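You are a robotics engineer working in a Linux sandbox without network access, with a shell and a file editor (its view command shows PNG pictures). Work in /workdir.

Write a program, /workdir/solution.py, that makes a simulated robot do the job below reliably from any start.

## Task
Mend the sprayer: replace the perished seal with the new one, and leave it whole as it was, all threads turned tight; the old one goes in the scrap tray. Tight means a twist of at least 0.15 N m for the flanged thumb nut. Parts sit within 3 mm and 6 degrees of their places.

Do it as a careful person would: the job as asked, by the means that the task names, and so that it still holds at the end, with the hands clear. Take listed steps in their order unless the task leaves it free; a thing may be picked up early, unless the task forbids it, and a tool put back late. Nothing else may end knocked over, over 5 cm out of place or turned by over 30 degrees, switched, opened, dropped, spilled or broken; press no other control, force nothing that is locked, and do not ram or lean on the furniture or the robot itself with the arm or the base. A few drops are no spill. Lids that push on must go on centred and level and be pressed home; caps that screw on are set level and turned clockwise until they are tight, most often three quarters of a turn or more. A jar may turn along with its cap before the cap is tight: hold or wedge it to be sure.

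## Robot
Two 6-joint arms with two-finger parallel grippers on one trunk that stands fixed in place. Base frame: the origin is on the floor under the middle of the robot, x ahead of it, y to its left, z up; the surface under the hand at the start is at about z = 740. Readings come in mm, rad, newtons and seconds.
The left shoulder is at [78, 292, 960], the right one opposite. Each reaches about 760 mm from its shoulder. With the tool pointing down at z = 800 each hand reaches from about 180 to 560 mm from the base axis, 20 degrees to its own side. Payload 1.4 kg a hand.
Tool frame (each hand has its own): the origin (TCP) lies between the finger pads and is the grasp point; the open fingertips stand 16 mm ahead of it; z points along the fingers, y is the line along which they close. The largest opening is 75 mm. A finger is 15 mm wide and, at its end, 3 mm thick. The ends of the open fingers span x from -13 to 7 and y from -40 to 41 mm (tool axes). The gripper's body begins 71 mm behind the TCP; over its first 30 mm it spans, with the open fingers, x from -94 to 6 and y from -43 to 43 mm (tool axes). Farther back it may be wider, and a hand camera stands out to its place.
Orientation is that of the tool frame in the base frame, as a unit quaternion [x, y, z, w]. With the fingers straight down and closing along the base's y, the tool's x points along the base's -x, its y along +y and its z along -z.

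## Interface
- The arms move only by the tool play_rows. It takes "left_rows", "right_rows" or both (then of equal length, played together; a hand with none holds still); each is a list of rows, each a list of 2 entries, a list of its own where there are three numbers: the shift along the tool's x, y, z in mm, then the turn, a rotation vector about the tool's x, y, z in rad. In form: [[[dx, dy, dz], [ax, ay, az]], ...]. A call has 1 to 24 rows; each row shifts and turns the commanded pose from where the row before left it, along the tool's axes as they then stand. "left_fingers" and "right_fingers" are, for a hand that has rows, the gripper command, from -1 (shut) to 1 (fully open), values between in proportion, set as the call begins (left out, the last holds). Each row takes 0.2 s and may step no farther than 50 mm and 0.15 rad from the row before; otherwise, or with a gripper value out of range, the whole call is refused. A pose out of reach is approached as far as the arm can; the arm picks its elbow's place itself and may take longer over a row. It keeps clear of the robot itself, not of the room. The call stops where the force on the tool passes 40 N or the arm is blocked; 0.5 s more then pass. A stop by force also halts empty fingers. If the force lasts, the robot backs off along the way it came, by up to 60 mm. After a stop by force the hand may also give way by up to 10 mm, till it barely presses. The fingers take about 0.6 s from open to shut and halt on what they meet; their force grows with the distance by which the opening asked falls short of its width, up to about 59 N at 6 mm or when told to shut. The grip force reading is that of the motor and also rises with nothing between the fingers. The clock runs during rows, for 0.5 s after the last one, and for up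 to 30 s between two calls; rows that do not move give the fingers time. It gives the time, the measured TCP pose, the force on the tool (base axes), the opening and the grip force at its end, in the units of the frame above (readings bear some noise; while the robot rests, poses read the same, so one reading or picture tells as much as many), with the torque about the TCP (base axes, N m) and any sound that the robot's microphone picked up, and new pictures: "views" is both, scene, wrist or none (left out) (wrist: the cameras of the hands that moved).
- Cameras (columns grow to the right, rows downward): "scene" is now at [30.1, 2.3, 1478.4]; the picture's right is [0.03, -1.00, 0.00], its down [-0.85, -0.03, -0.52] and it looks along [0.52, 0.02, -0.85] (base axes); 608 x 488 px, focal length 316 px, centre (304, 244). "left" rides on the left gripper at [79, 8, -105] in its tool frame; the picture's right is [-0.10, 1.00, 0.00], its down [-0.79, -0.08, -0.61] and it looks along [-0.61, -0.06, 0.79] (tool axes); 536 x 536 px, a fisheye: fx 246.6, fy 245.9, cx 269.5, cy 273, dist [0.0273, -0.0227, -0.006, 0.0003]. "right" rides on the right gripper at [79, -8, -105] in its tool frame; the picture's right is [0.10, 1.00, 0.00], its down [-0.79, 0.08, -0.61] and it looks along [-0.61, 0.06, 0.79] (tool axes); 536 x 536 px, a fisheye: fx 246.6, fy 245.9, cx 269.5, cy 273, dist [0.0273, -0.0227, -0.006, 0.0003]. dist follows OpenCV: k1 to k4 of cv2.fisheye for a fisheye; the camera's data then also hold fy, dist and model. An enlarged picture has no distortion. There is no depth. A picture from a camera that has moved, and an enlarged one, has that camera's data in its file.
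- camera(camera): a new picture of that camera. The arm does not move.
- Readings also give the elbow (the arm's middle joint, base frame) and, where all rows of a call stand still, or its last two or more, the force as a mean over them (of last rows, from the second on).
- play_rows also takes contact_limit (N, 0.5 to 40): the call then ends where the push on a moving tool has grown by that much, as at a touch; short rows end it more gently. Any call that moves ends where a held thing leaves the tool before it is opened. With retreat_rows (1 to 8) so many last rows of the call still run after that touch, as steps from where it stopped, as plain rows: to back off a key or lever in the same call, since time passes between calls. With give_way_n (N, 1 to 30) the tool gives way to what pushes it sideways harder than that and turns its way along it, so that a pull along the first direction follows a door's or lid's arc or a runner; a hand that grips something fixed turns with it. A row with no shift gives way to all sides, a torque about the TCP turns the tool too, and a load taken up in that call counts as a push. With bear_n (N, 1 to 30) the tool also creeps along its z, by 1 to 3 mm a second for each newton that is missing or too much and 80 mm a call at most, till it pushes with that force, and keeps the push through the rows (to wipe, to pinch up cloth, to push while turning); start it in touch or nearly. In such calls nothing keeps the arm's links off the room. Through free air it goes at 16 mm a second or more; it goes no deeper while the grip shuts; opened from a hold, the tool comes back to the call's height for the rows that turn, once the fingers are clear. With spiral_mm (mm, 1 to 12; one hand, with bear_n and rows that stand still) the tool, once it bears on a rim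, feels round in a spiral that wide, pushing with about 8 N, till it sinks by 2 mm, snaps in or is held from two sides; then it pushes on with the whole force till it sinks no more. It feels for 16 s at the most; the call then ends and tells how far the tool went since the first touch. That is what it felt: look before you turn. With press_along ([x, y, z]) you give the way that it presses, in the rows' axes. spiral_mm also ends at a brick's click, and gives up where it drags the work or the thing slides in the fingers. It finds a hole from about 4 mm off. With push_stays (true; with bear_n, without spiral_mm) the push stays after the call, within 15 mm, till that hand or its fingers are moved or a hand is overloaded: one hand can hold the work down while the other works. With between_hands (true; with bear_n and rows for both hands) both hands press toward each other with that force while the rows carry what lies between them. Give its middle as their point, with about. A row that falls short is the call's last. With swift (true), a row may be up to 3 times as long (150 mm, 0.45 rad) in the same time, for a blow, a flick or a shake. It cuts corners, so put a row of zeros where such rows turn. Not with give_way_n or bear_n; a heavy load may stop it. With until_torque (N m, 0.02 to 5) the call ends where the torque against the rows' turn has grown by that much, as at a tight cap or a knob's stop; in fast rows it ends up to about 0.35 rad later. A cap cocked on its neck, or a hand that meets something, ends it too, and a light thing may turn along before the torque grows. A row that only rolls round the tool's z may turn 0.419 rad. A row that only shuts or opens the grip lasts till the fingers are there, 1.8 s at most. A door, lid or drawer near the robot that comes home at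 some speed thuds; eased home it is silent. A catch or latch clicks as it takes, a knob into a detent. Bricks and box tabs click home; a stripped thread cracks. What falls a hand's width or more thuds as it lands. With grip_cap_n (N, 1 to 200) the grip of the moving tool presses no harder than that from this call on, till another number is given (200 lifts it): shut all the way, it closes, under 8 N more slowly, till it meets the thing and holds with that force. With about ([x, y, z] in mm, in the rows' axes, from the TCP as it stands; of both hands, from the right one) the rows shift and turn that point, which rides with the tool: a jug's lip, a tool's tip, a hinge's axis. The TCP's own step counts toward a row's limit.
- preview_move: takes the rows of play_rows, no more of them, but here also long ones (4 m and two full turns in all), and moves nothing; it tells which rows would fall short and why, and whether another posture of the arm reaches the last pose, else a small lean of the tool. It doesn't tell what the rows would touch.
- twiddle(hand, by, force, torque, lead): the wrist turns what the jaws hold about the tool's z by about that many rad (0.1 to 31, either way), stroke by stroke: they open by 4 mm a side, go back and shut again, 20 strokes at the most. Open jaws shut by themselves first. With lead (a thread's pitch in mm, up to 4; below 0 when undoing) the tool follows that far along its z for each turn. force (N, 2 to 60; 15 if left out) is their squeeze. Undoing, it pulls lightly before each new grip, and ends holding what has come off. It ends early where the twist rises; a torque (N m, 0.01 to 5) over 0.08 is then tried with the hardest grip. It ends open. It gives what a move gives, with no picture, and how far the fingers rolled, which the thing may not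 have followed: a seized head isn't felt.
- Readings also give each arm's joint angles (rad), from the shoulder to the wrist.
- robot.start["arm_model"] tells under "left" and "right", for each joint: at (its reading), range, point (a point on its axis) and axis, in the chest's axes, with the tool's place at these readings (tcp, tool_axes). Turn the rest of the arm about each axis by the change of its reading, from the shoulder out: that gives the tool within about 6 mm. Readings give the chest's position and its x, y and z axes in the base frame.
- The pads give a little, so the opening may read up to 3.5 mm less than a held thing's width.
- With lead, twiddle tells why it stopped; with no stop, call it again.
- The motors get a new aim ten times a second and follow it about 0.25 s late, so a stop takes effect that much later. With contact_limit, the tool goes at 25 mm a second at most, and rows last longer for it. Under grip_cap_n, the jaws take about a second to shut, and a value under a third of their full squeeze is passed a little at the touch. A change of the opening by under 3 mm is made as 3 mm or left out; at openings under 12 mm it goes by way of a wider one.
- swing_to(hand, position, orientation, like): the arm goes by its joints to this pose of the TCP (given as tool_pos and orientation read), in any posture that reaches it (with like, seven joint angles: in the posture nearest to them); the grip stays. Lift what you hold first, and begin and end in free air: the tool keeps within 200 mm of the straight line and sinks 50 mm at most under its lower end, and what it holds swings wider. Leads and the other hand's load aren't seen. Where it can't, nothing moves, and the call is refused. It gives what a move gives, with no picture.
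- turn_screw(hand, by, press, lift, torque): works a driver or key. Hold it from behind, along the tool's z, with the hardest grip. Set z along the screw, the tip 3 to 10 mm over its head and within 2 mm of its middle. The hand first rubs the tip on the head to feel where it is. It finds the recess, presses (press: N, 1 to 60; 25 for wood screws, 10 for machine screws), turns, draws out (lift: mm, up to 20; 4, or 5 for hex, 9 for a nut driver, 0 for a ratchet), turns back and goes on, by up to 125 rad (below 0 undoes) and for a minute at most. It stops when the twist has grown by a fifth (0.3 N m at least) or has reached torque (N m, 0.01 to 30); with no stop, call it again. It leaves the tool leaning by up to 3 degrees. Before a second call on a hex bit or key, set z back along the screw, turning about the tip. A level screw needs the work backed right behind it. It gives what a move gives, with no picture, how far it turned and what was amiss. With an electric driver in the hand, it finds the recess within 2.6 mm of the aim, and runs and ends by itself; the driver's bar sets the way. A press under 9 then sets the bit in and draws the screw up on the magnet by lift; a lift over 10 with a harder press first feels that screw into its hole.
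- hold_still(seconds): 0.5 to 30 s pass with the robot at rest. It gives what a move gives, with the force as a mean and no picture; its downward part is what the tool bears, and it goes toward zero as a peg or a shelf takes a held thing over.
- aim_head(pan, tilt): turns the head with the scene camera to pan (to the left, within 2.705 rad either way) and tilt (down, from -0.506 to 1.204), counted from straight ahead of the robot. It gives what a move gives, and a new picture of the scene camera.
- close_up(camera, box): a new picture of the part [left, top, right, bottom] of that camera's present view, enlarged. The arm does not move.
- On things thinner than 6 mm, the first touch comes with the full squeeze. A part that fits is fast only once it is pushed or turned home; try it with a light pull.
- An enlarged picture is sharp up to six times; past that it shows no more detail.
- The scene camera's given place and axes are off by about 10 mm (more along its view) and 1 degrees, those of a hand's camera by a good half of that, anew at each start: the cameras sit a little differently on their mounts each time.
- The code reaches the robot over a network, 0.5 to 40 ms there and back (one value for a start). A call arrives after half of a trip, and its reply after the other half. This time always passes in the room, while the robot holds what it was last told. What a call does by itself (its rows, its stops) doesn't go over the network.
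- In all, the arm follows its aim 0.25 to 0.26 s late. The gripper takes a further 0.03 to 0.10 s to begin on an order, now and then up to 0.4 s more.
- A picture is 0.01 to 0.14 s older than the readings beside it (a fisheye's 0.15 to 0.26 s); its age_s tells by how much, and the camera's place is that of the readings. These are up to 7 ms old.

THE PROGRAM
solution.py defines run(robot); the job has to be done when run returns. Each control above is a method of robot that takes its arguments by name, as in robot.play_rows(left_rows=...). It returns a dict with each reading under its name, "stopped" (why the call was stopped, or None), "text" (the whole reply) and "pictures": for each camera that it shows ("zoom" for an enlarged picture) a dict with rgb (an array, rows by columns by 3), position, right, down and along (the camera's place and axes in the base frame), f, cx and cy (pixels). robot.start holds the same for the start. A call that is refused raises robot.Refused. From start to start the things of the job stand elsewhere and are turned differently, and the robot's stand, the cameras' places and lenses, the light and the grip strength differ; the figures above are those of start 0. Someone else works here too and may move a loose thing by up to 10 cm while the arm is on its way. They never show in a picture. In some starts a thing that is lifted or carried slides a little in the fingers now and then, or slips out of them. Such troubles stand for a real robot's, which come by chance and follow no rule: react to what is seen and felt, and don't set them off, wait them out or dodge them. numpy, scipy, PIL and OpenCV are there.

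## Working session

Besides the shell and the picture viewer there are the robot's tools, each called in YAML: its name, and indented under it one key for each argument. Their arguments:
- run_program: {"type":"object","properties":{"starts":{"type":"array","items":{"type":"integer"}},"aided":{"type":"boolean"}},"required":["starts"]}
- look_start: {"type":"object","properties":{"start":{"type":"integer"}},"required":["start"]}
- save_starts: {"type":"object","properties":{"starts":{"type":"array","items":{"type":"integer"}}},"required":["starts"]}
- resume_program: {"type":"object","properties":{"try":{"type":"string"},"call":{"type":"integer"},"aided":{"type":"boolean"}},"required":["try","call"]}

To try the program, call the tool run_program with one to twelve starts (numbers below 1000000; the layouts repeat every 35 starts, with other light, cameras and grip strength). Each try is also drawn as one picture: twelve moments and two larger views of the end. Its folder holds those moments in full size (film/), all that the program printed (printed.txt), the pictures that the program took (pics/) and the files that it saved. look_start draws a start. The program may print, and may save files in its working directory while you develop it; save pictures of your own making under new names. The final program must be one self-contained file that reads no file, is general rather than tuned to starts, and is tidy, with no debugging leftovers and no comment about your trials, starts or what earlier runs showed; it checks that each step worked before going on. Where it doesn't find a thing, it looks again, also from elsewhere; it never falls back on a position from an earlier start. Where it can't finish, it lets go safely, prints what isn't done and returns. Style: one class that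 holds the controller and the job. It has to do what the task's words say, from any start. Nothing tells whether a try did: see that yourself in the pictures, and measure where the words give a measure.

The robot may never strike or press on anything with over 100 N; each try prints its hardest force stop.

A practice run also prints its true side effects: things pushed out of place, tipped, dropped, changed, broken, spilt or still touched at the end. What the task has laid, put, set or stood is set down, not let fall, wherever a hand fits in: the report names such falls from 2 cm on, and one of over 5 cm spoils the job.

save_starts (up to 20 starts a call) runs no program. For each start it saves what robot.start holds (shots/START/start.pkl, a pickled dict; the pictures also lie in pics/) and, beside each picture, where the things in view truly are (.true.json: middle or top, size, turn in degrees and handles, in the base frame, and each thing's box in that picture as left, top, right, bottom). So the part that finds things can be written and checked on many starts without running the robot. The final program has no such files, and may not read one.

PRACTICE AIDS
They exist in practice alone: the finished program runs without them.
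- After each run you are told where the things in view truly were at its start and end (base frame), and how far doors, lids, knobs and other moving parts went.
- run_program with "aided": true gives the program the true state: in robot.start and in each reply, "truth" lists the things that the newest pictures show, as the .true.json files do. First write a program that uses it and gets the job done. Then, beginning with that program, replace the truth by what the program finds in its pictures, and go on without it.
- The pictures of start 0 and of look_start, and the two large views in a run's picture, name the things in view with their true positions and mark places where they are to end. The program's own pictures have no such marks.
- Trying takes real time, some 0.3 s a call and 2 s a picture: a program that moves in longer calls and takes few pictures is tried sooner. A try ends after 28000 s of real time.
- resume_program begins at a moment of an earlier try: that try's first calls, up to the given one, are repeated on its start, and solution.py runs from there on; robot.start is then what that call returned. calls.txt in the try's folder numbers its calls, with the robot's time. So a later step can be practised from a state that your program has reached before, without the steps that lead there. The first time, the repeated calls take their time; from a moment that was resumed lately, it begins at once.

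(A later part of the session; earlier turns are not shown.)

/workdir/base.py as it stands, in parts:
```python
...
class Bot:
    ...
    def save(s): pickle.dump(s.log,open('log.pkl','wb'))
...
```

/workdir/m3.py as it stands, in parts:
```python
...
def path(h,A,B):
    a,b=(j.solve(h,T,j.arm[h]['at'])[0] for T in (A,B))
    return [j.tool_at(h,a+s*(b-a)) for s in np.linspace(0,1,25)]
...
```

View /workdir/pics/sh61_0.png

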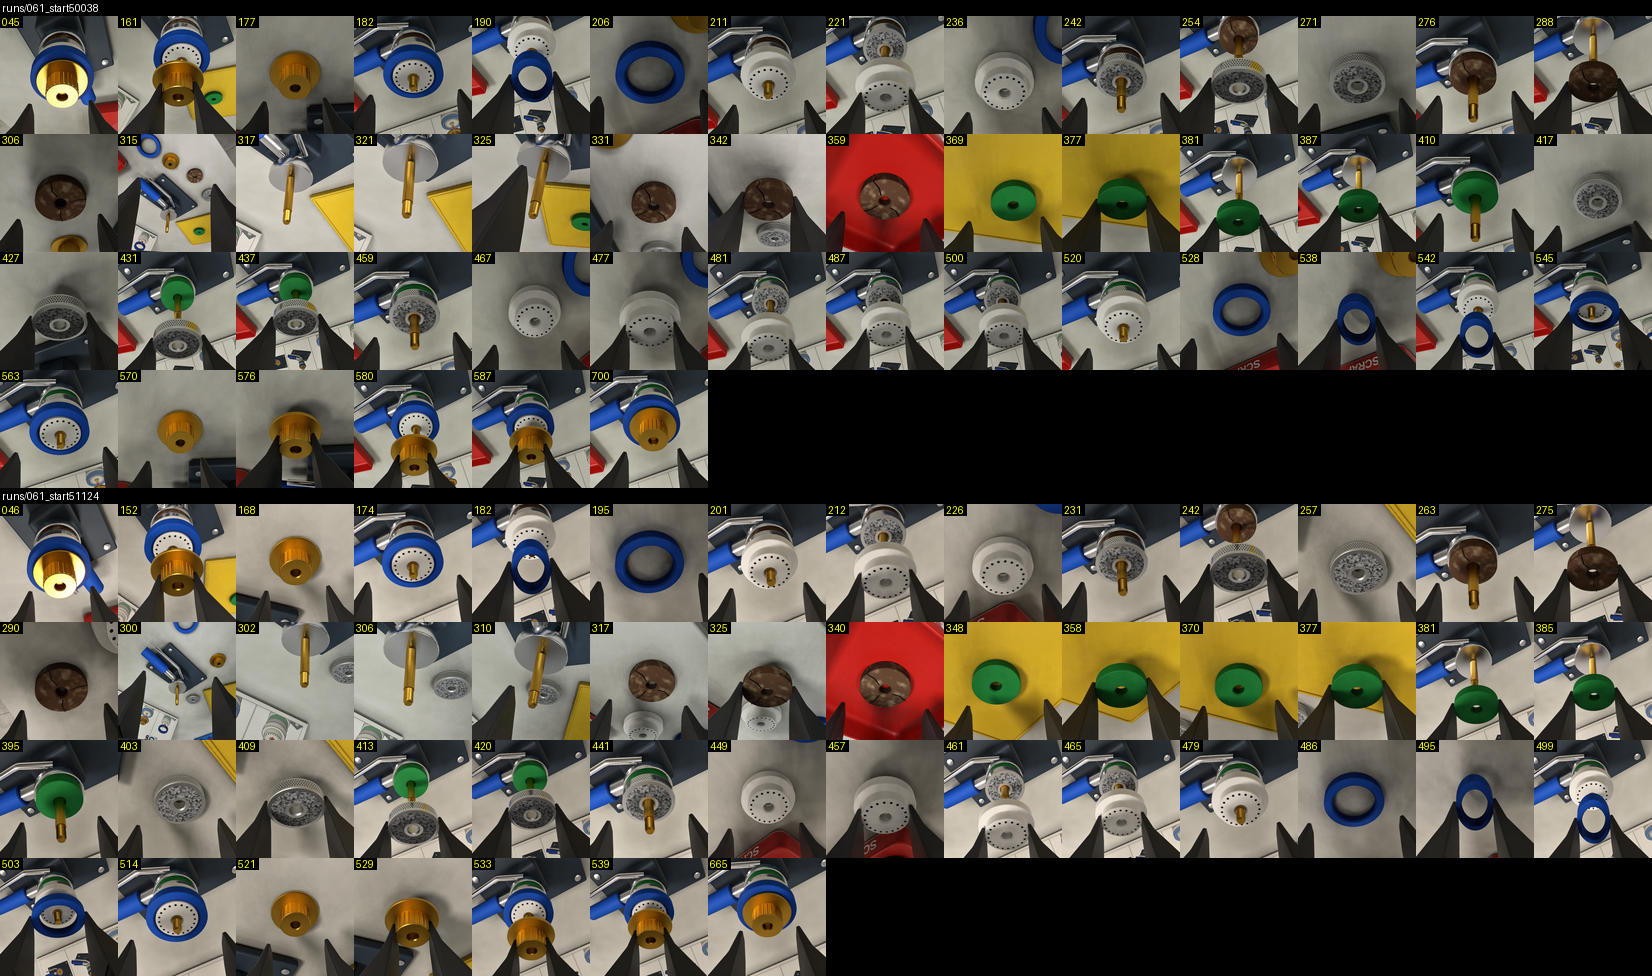

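View /workdir/pics/sh61_1.png

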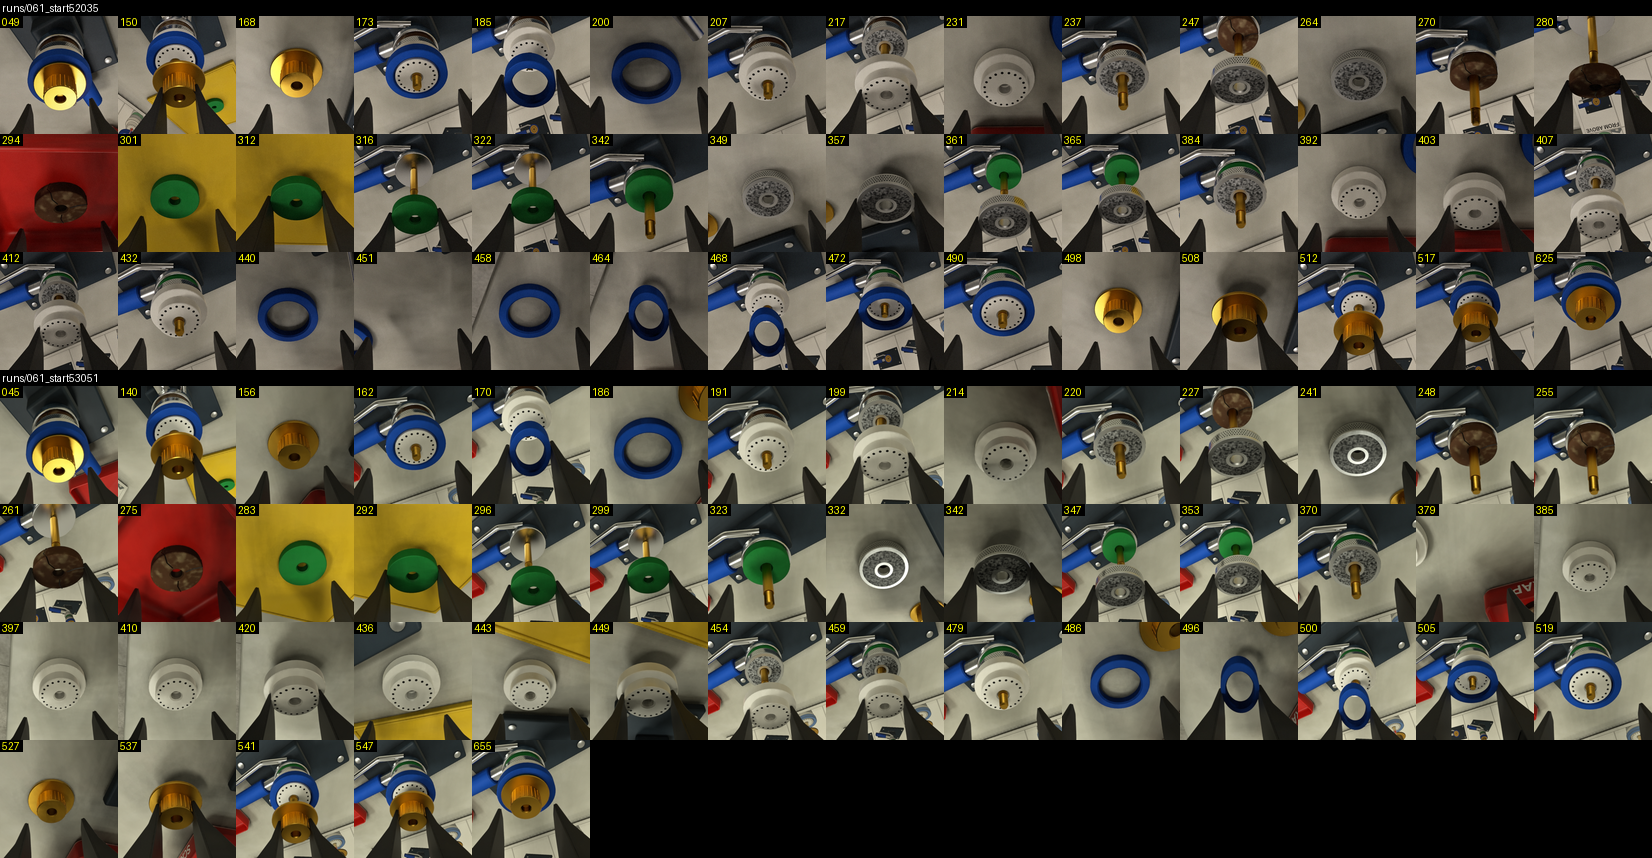

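View /workdir/pics/sh61_2.png

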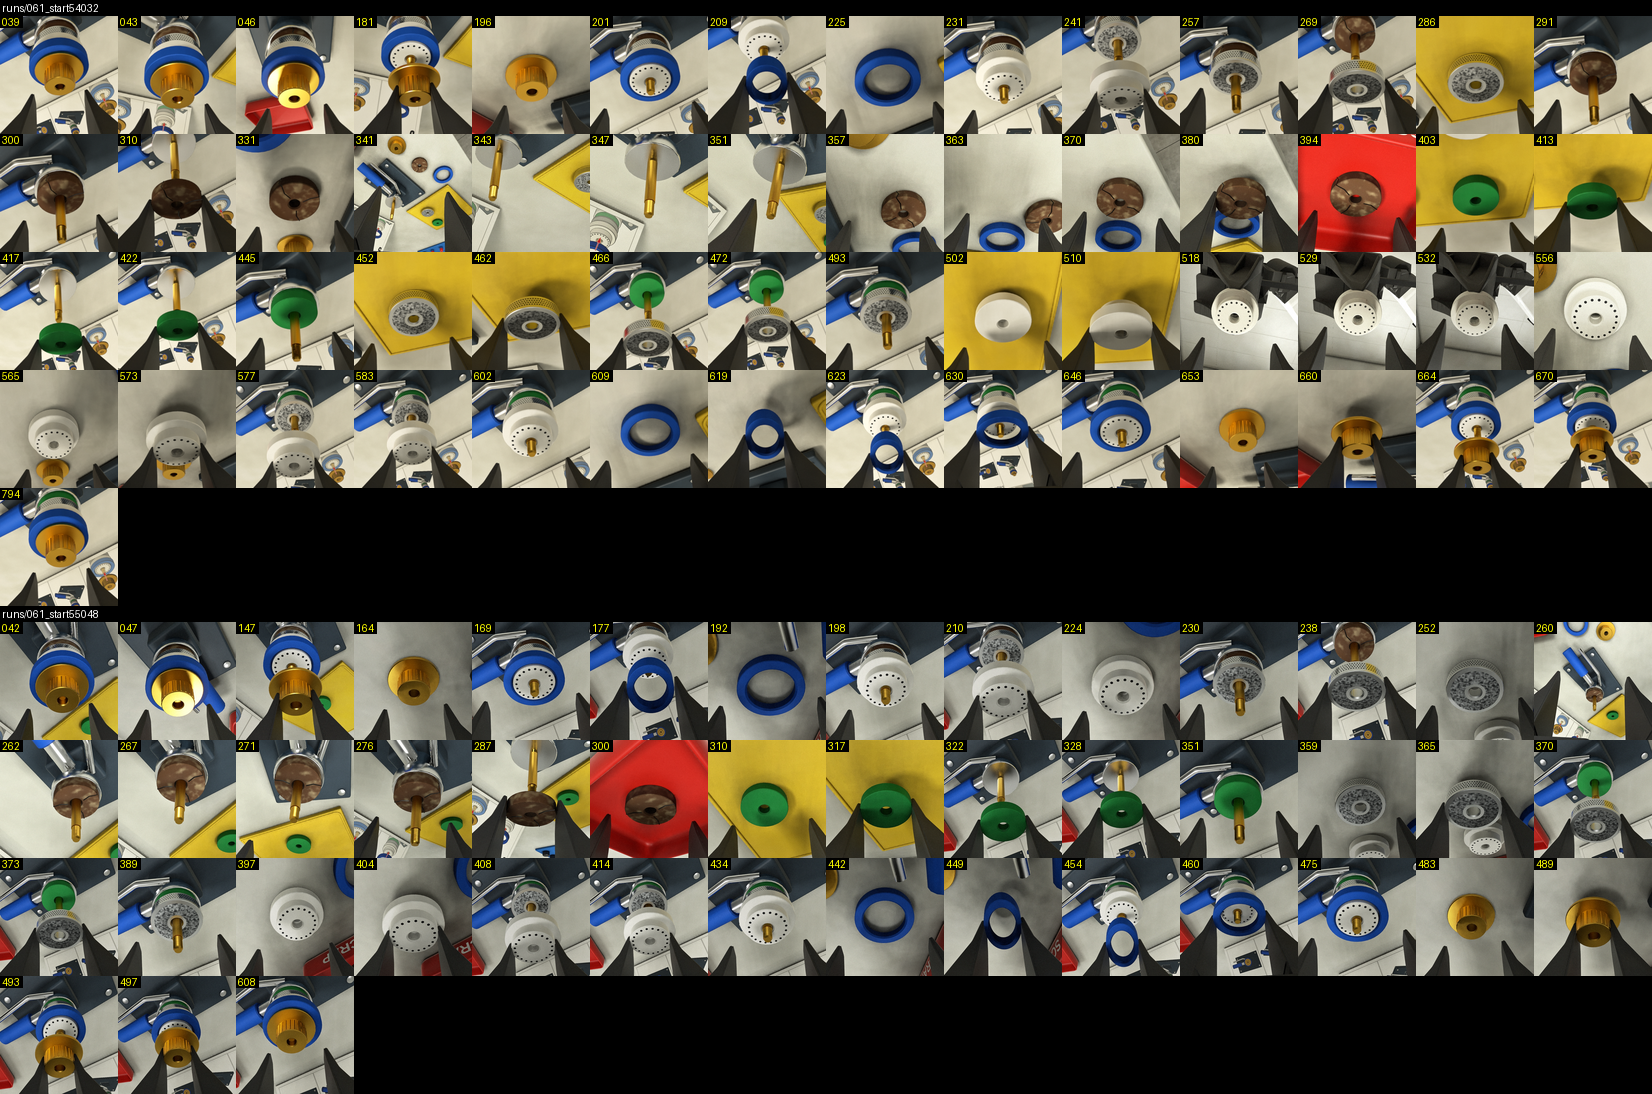

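View /workdir/pics/sh61_3.png

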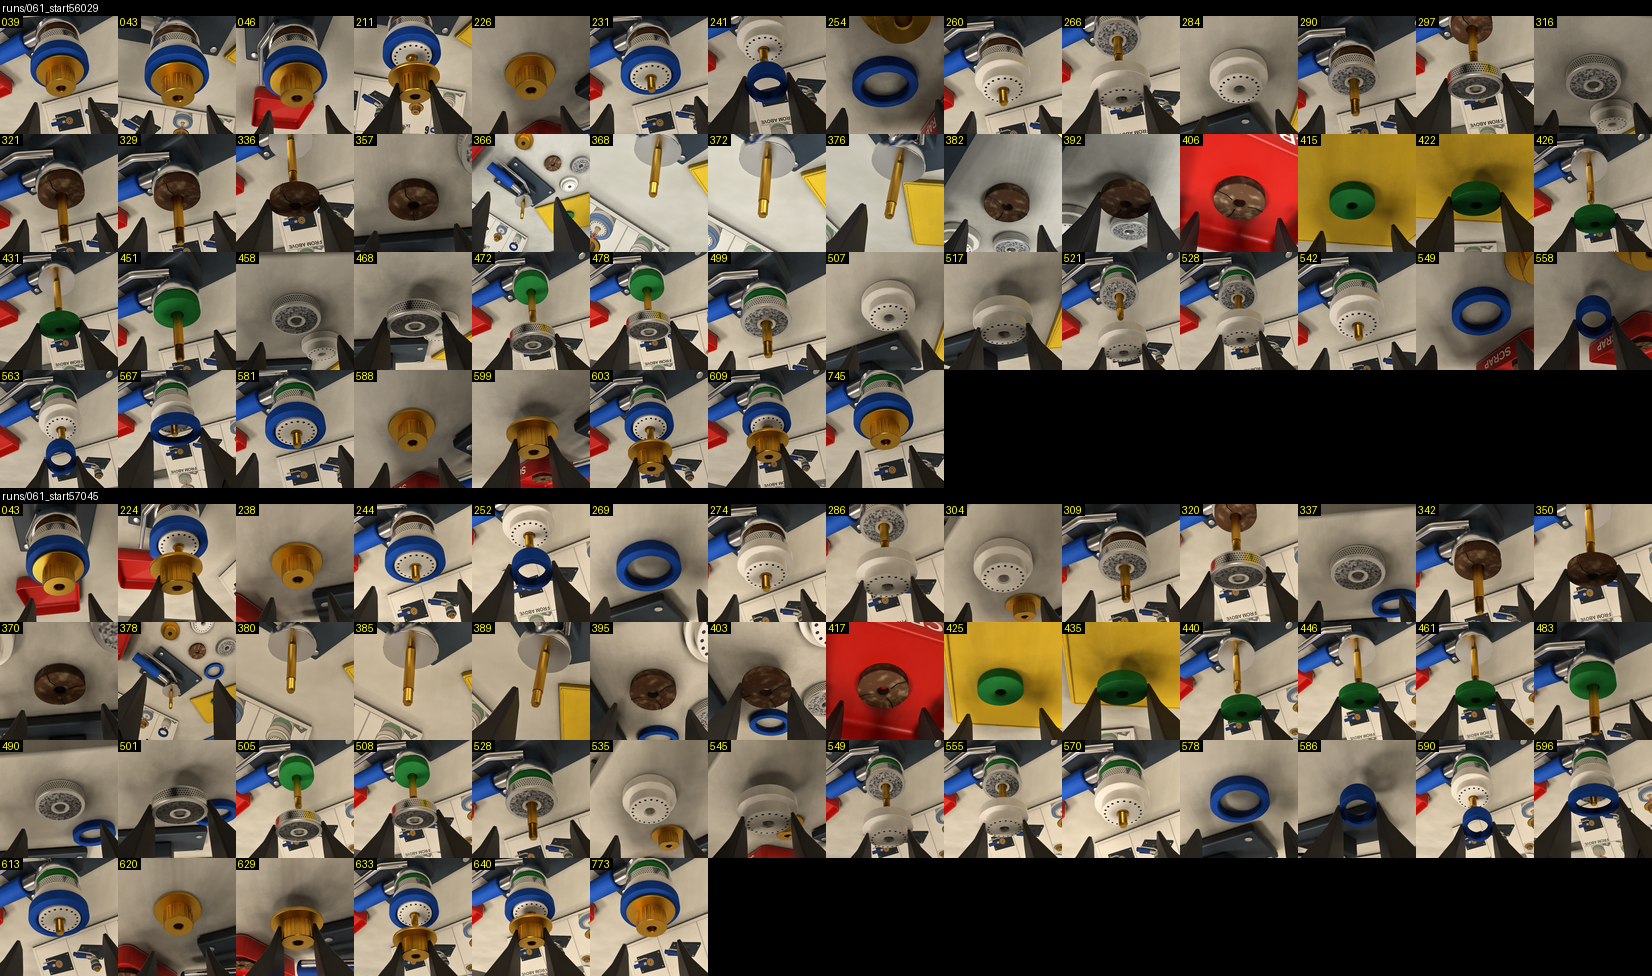

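View /workdir/pics/sh61_4.png

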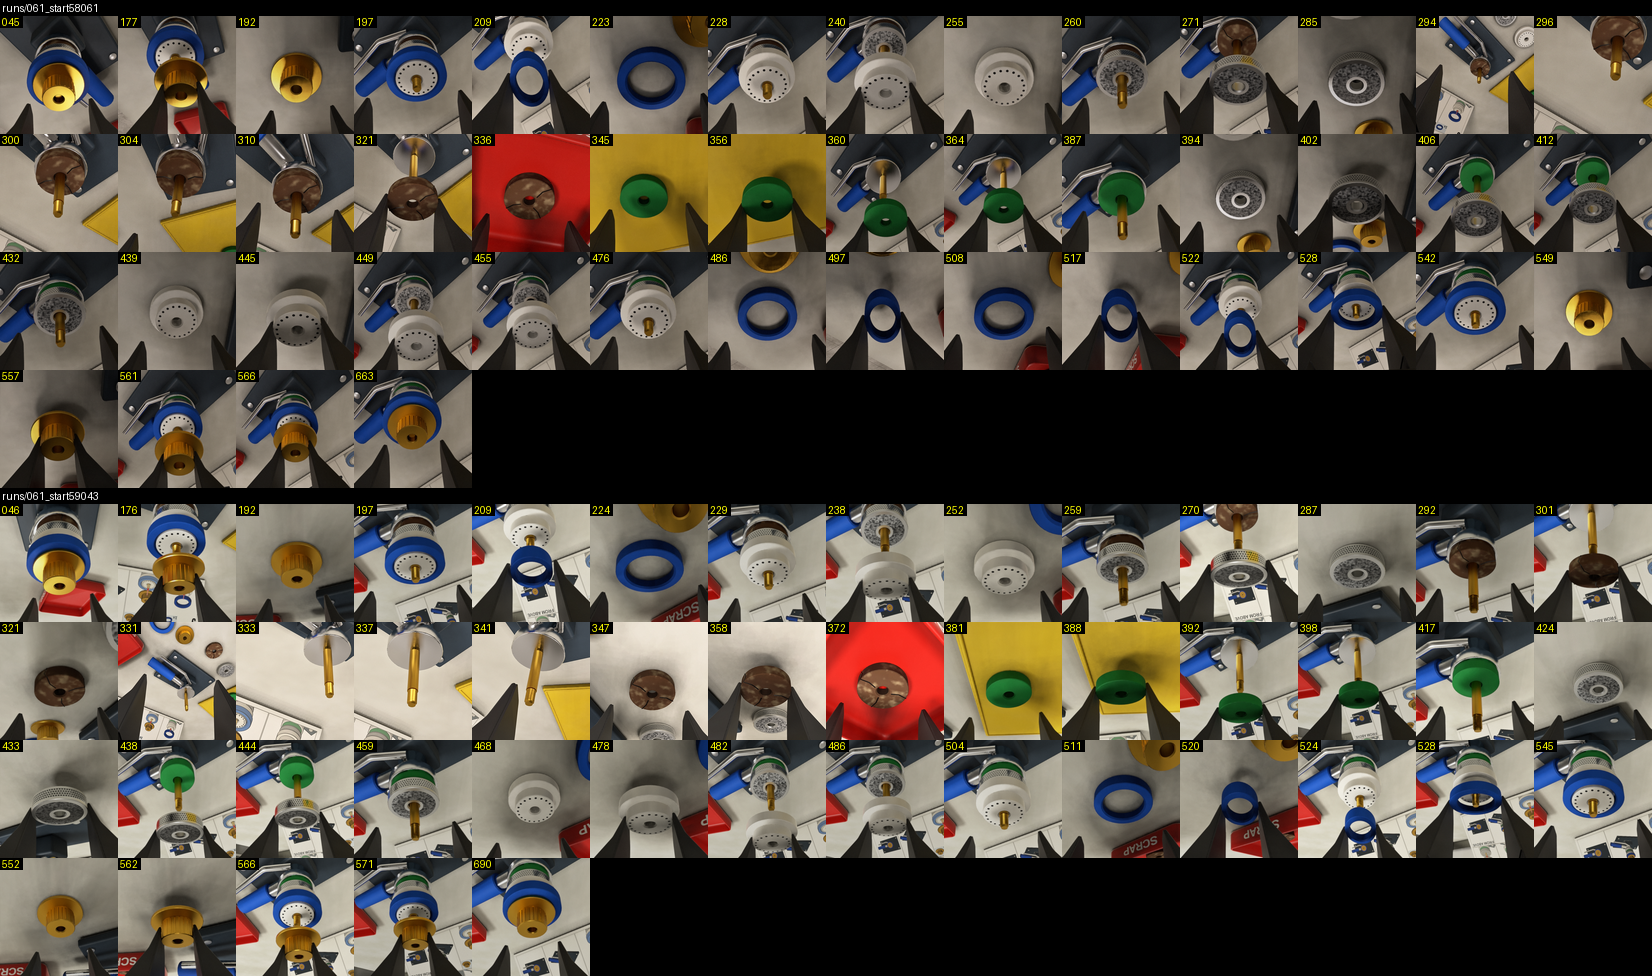

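View /workdir/pics/sh61_5.png

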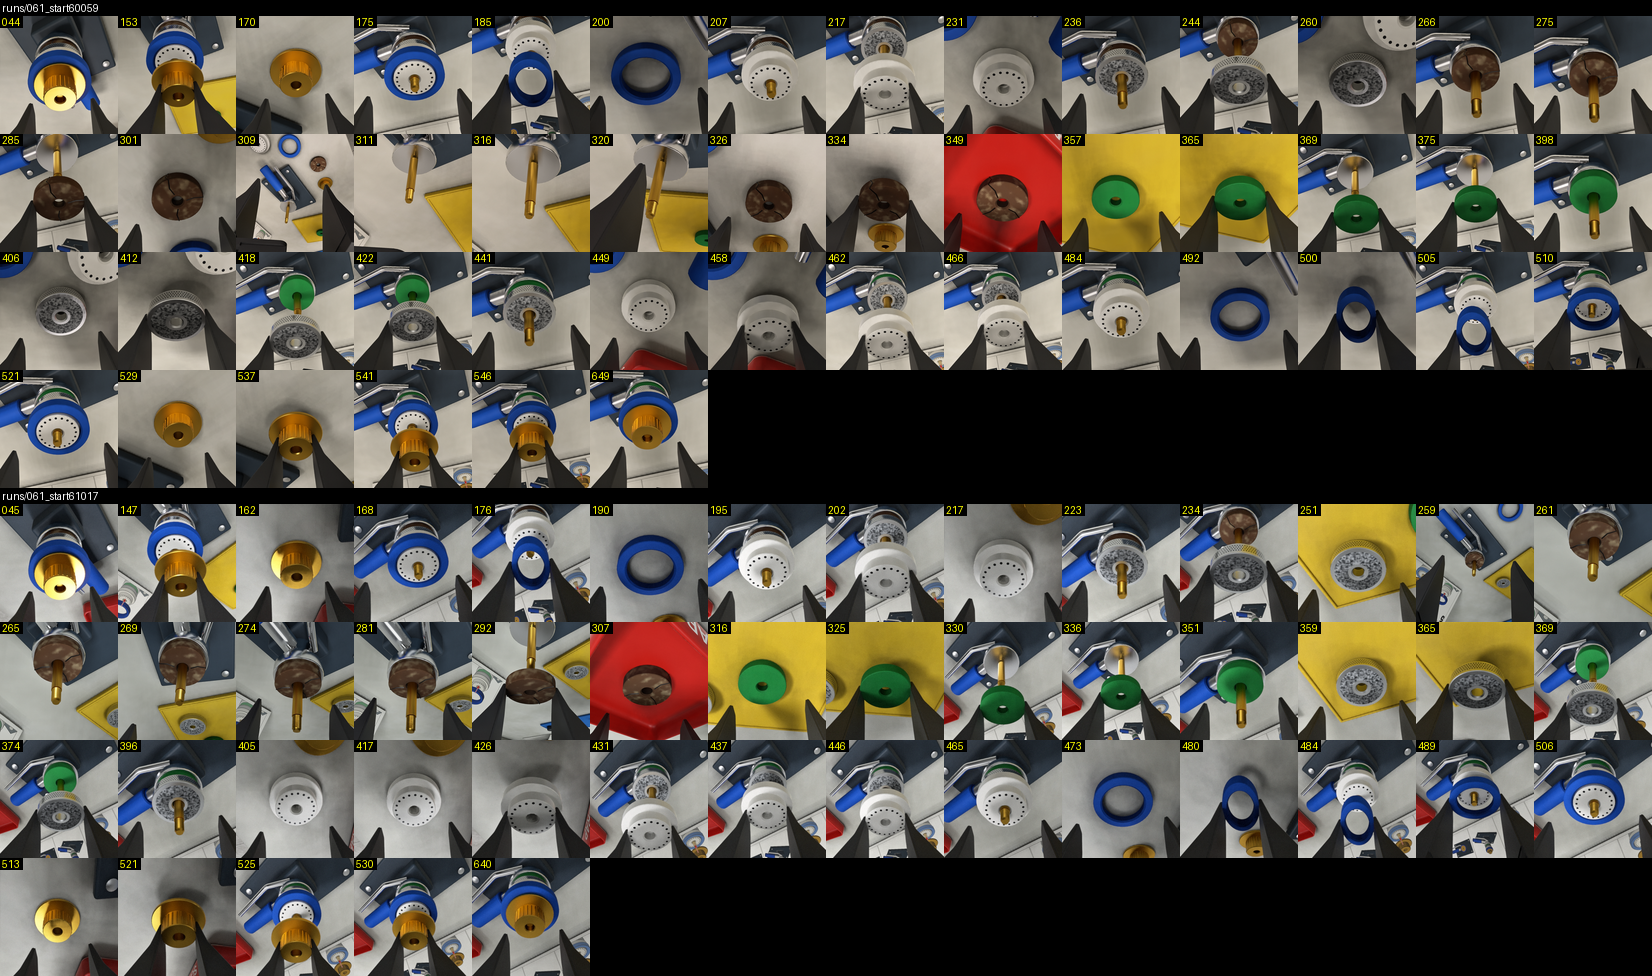

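```bash
cd /workdir && ls runs/061_start54032/pics/*.png | xargs -n1 basename | awk -F_ '$1>=238 && $1<=258' | tr '\n' ' '; python3 -c "
from PIL import Image
import glob,os
fs=[f for f in sorted(glob.glob('runs/061_start54032/pics/*.png')) if 241<=int(os.path.basename(f)[:3])<=256][:6]
o=Image.new('RGB',(1350,900))
for i,f in enumerate(fs): o.paste(Image.open(f).convert('RGB').resize((450,450)),(i%3*450,i//3*450))
o.save('pics/s54032.png')"
```

```text
240_left.png 241_zoom.png 242_left.png 245_scene.png 252_left.png 256_left.png 257_zoom.png 
```

View /workdir/pics/s54032.png

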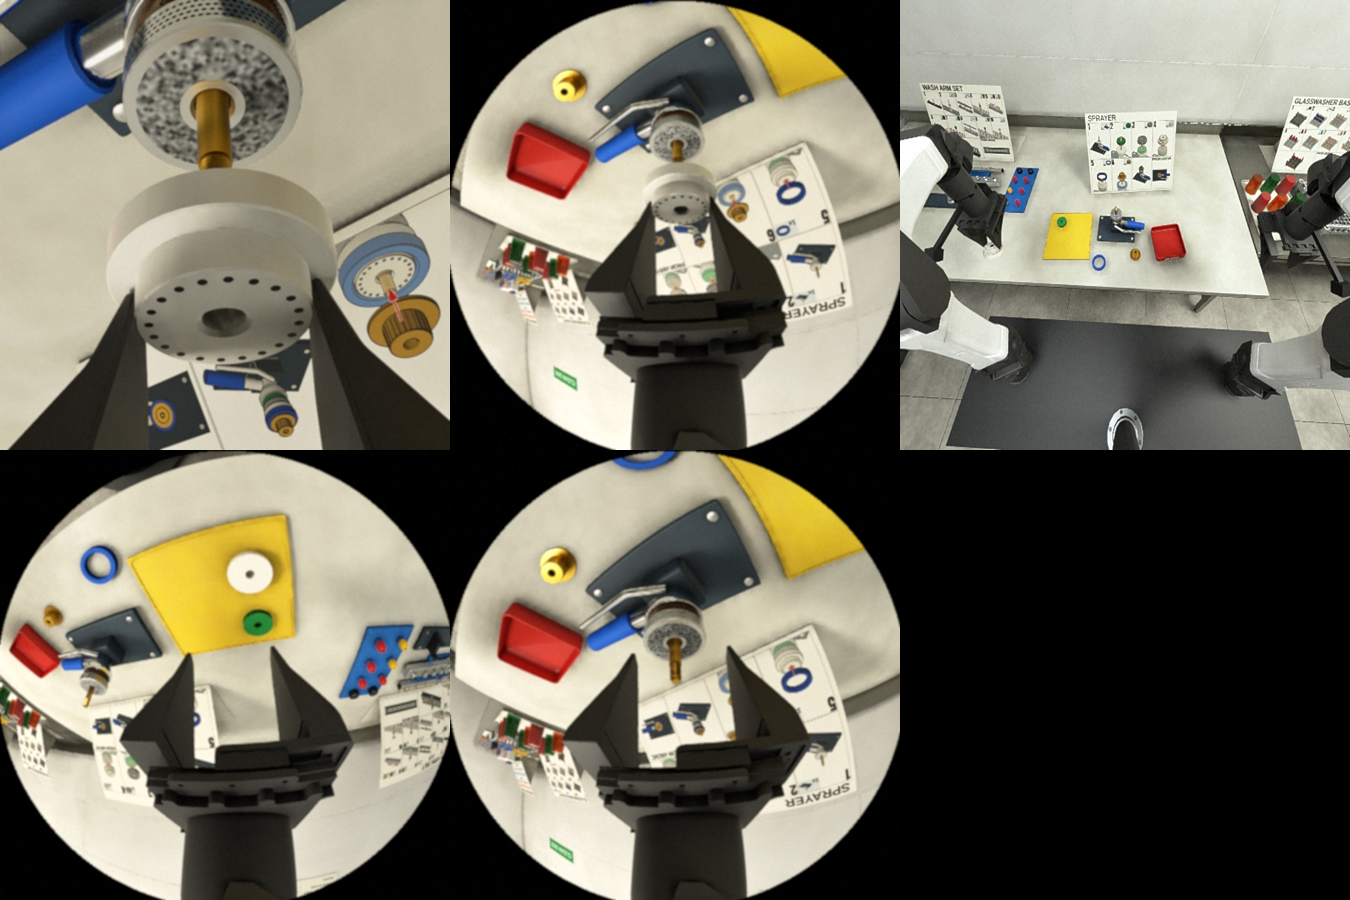

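```bash
cd /workdir && md5sum solution.py runs/061_start61017/solution.py && tail -4 solution.py && grep -c "print(" solution.py
```

```text
51692fca24e58e7286ec48245bec324e  solution.py
51692fca24e58e7286ec48245bec324e  runs/061_start61017/solution.py


def run(robot):
    SprayerJob(robot).mend()
2
```

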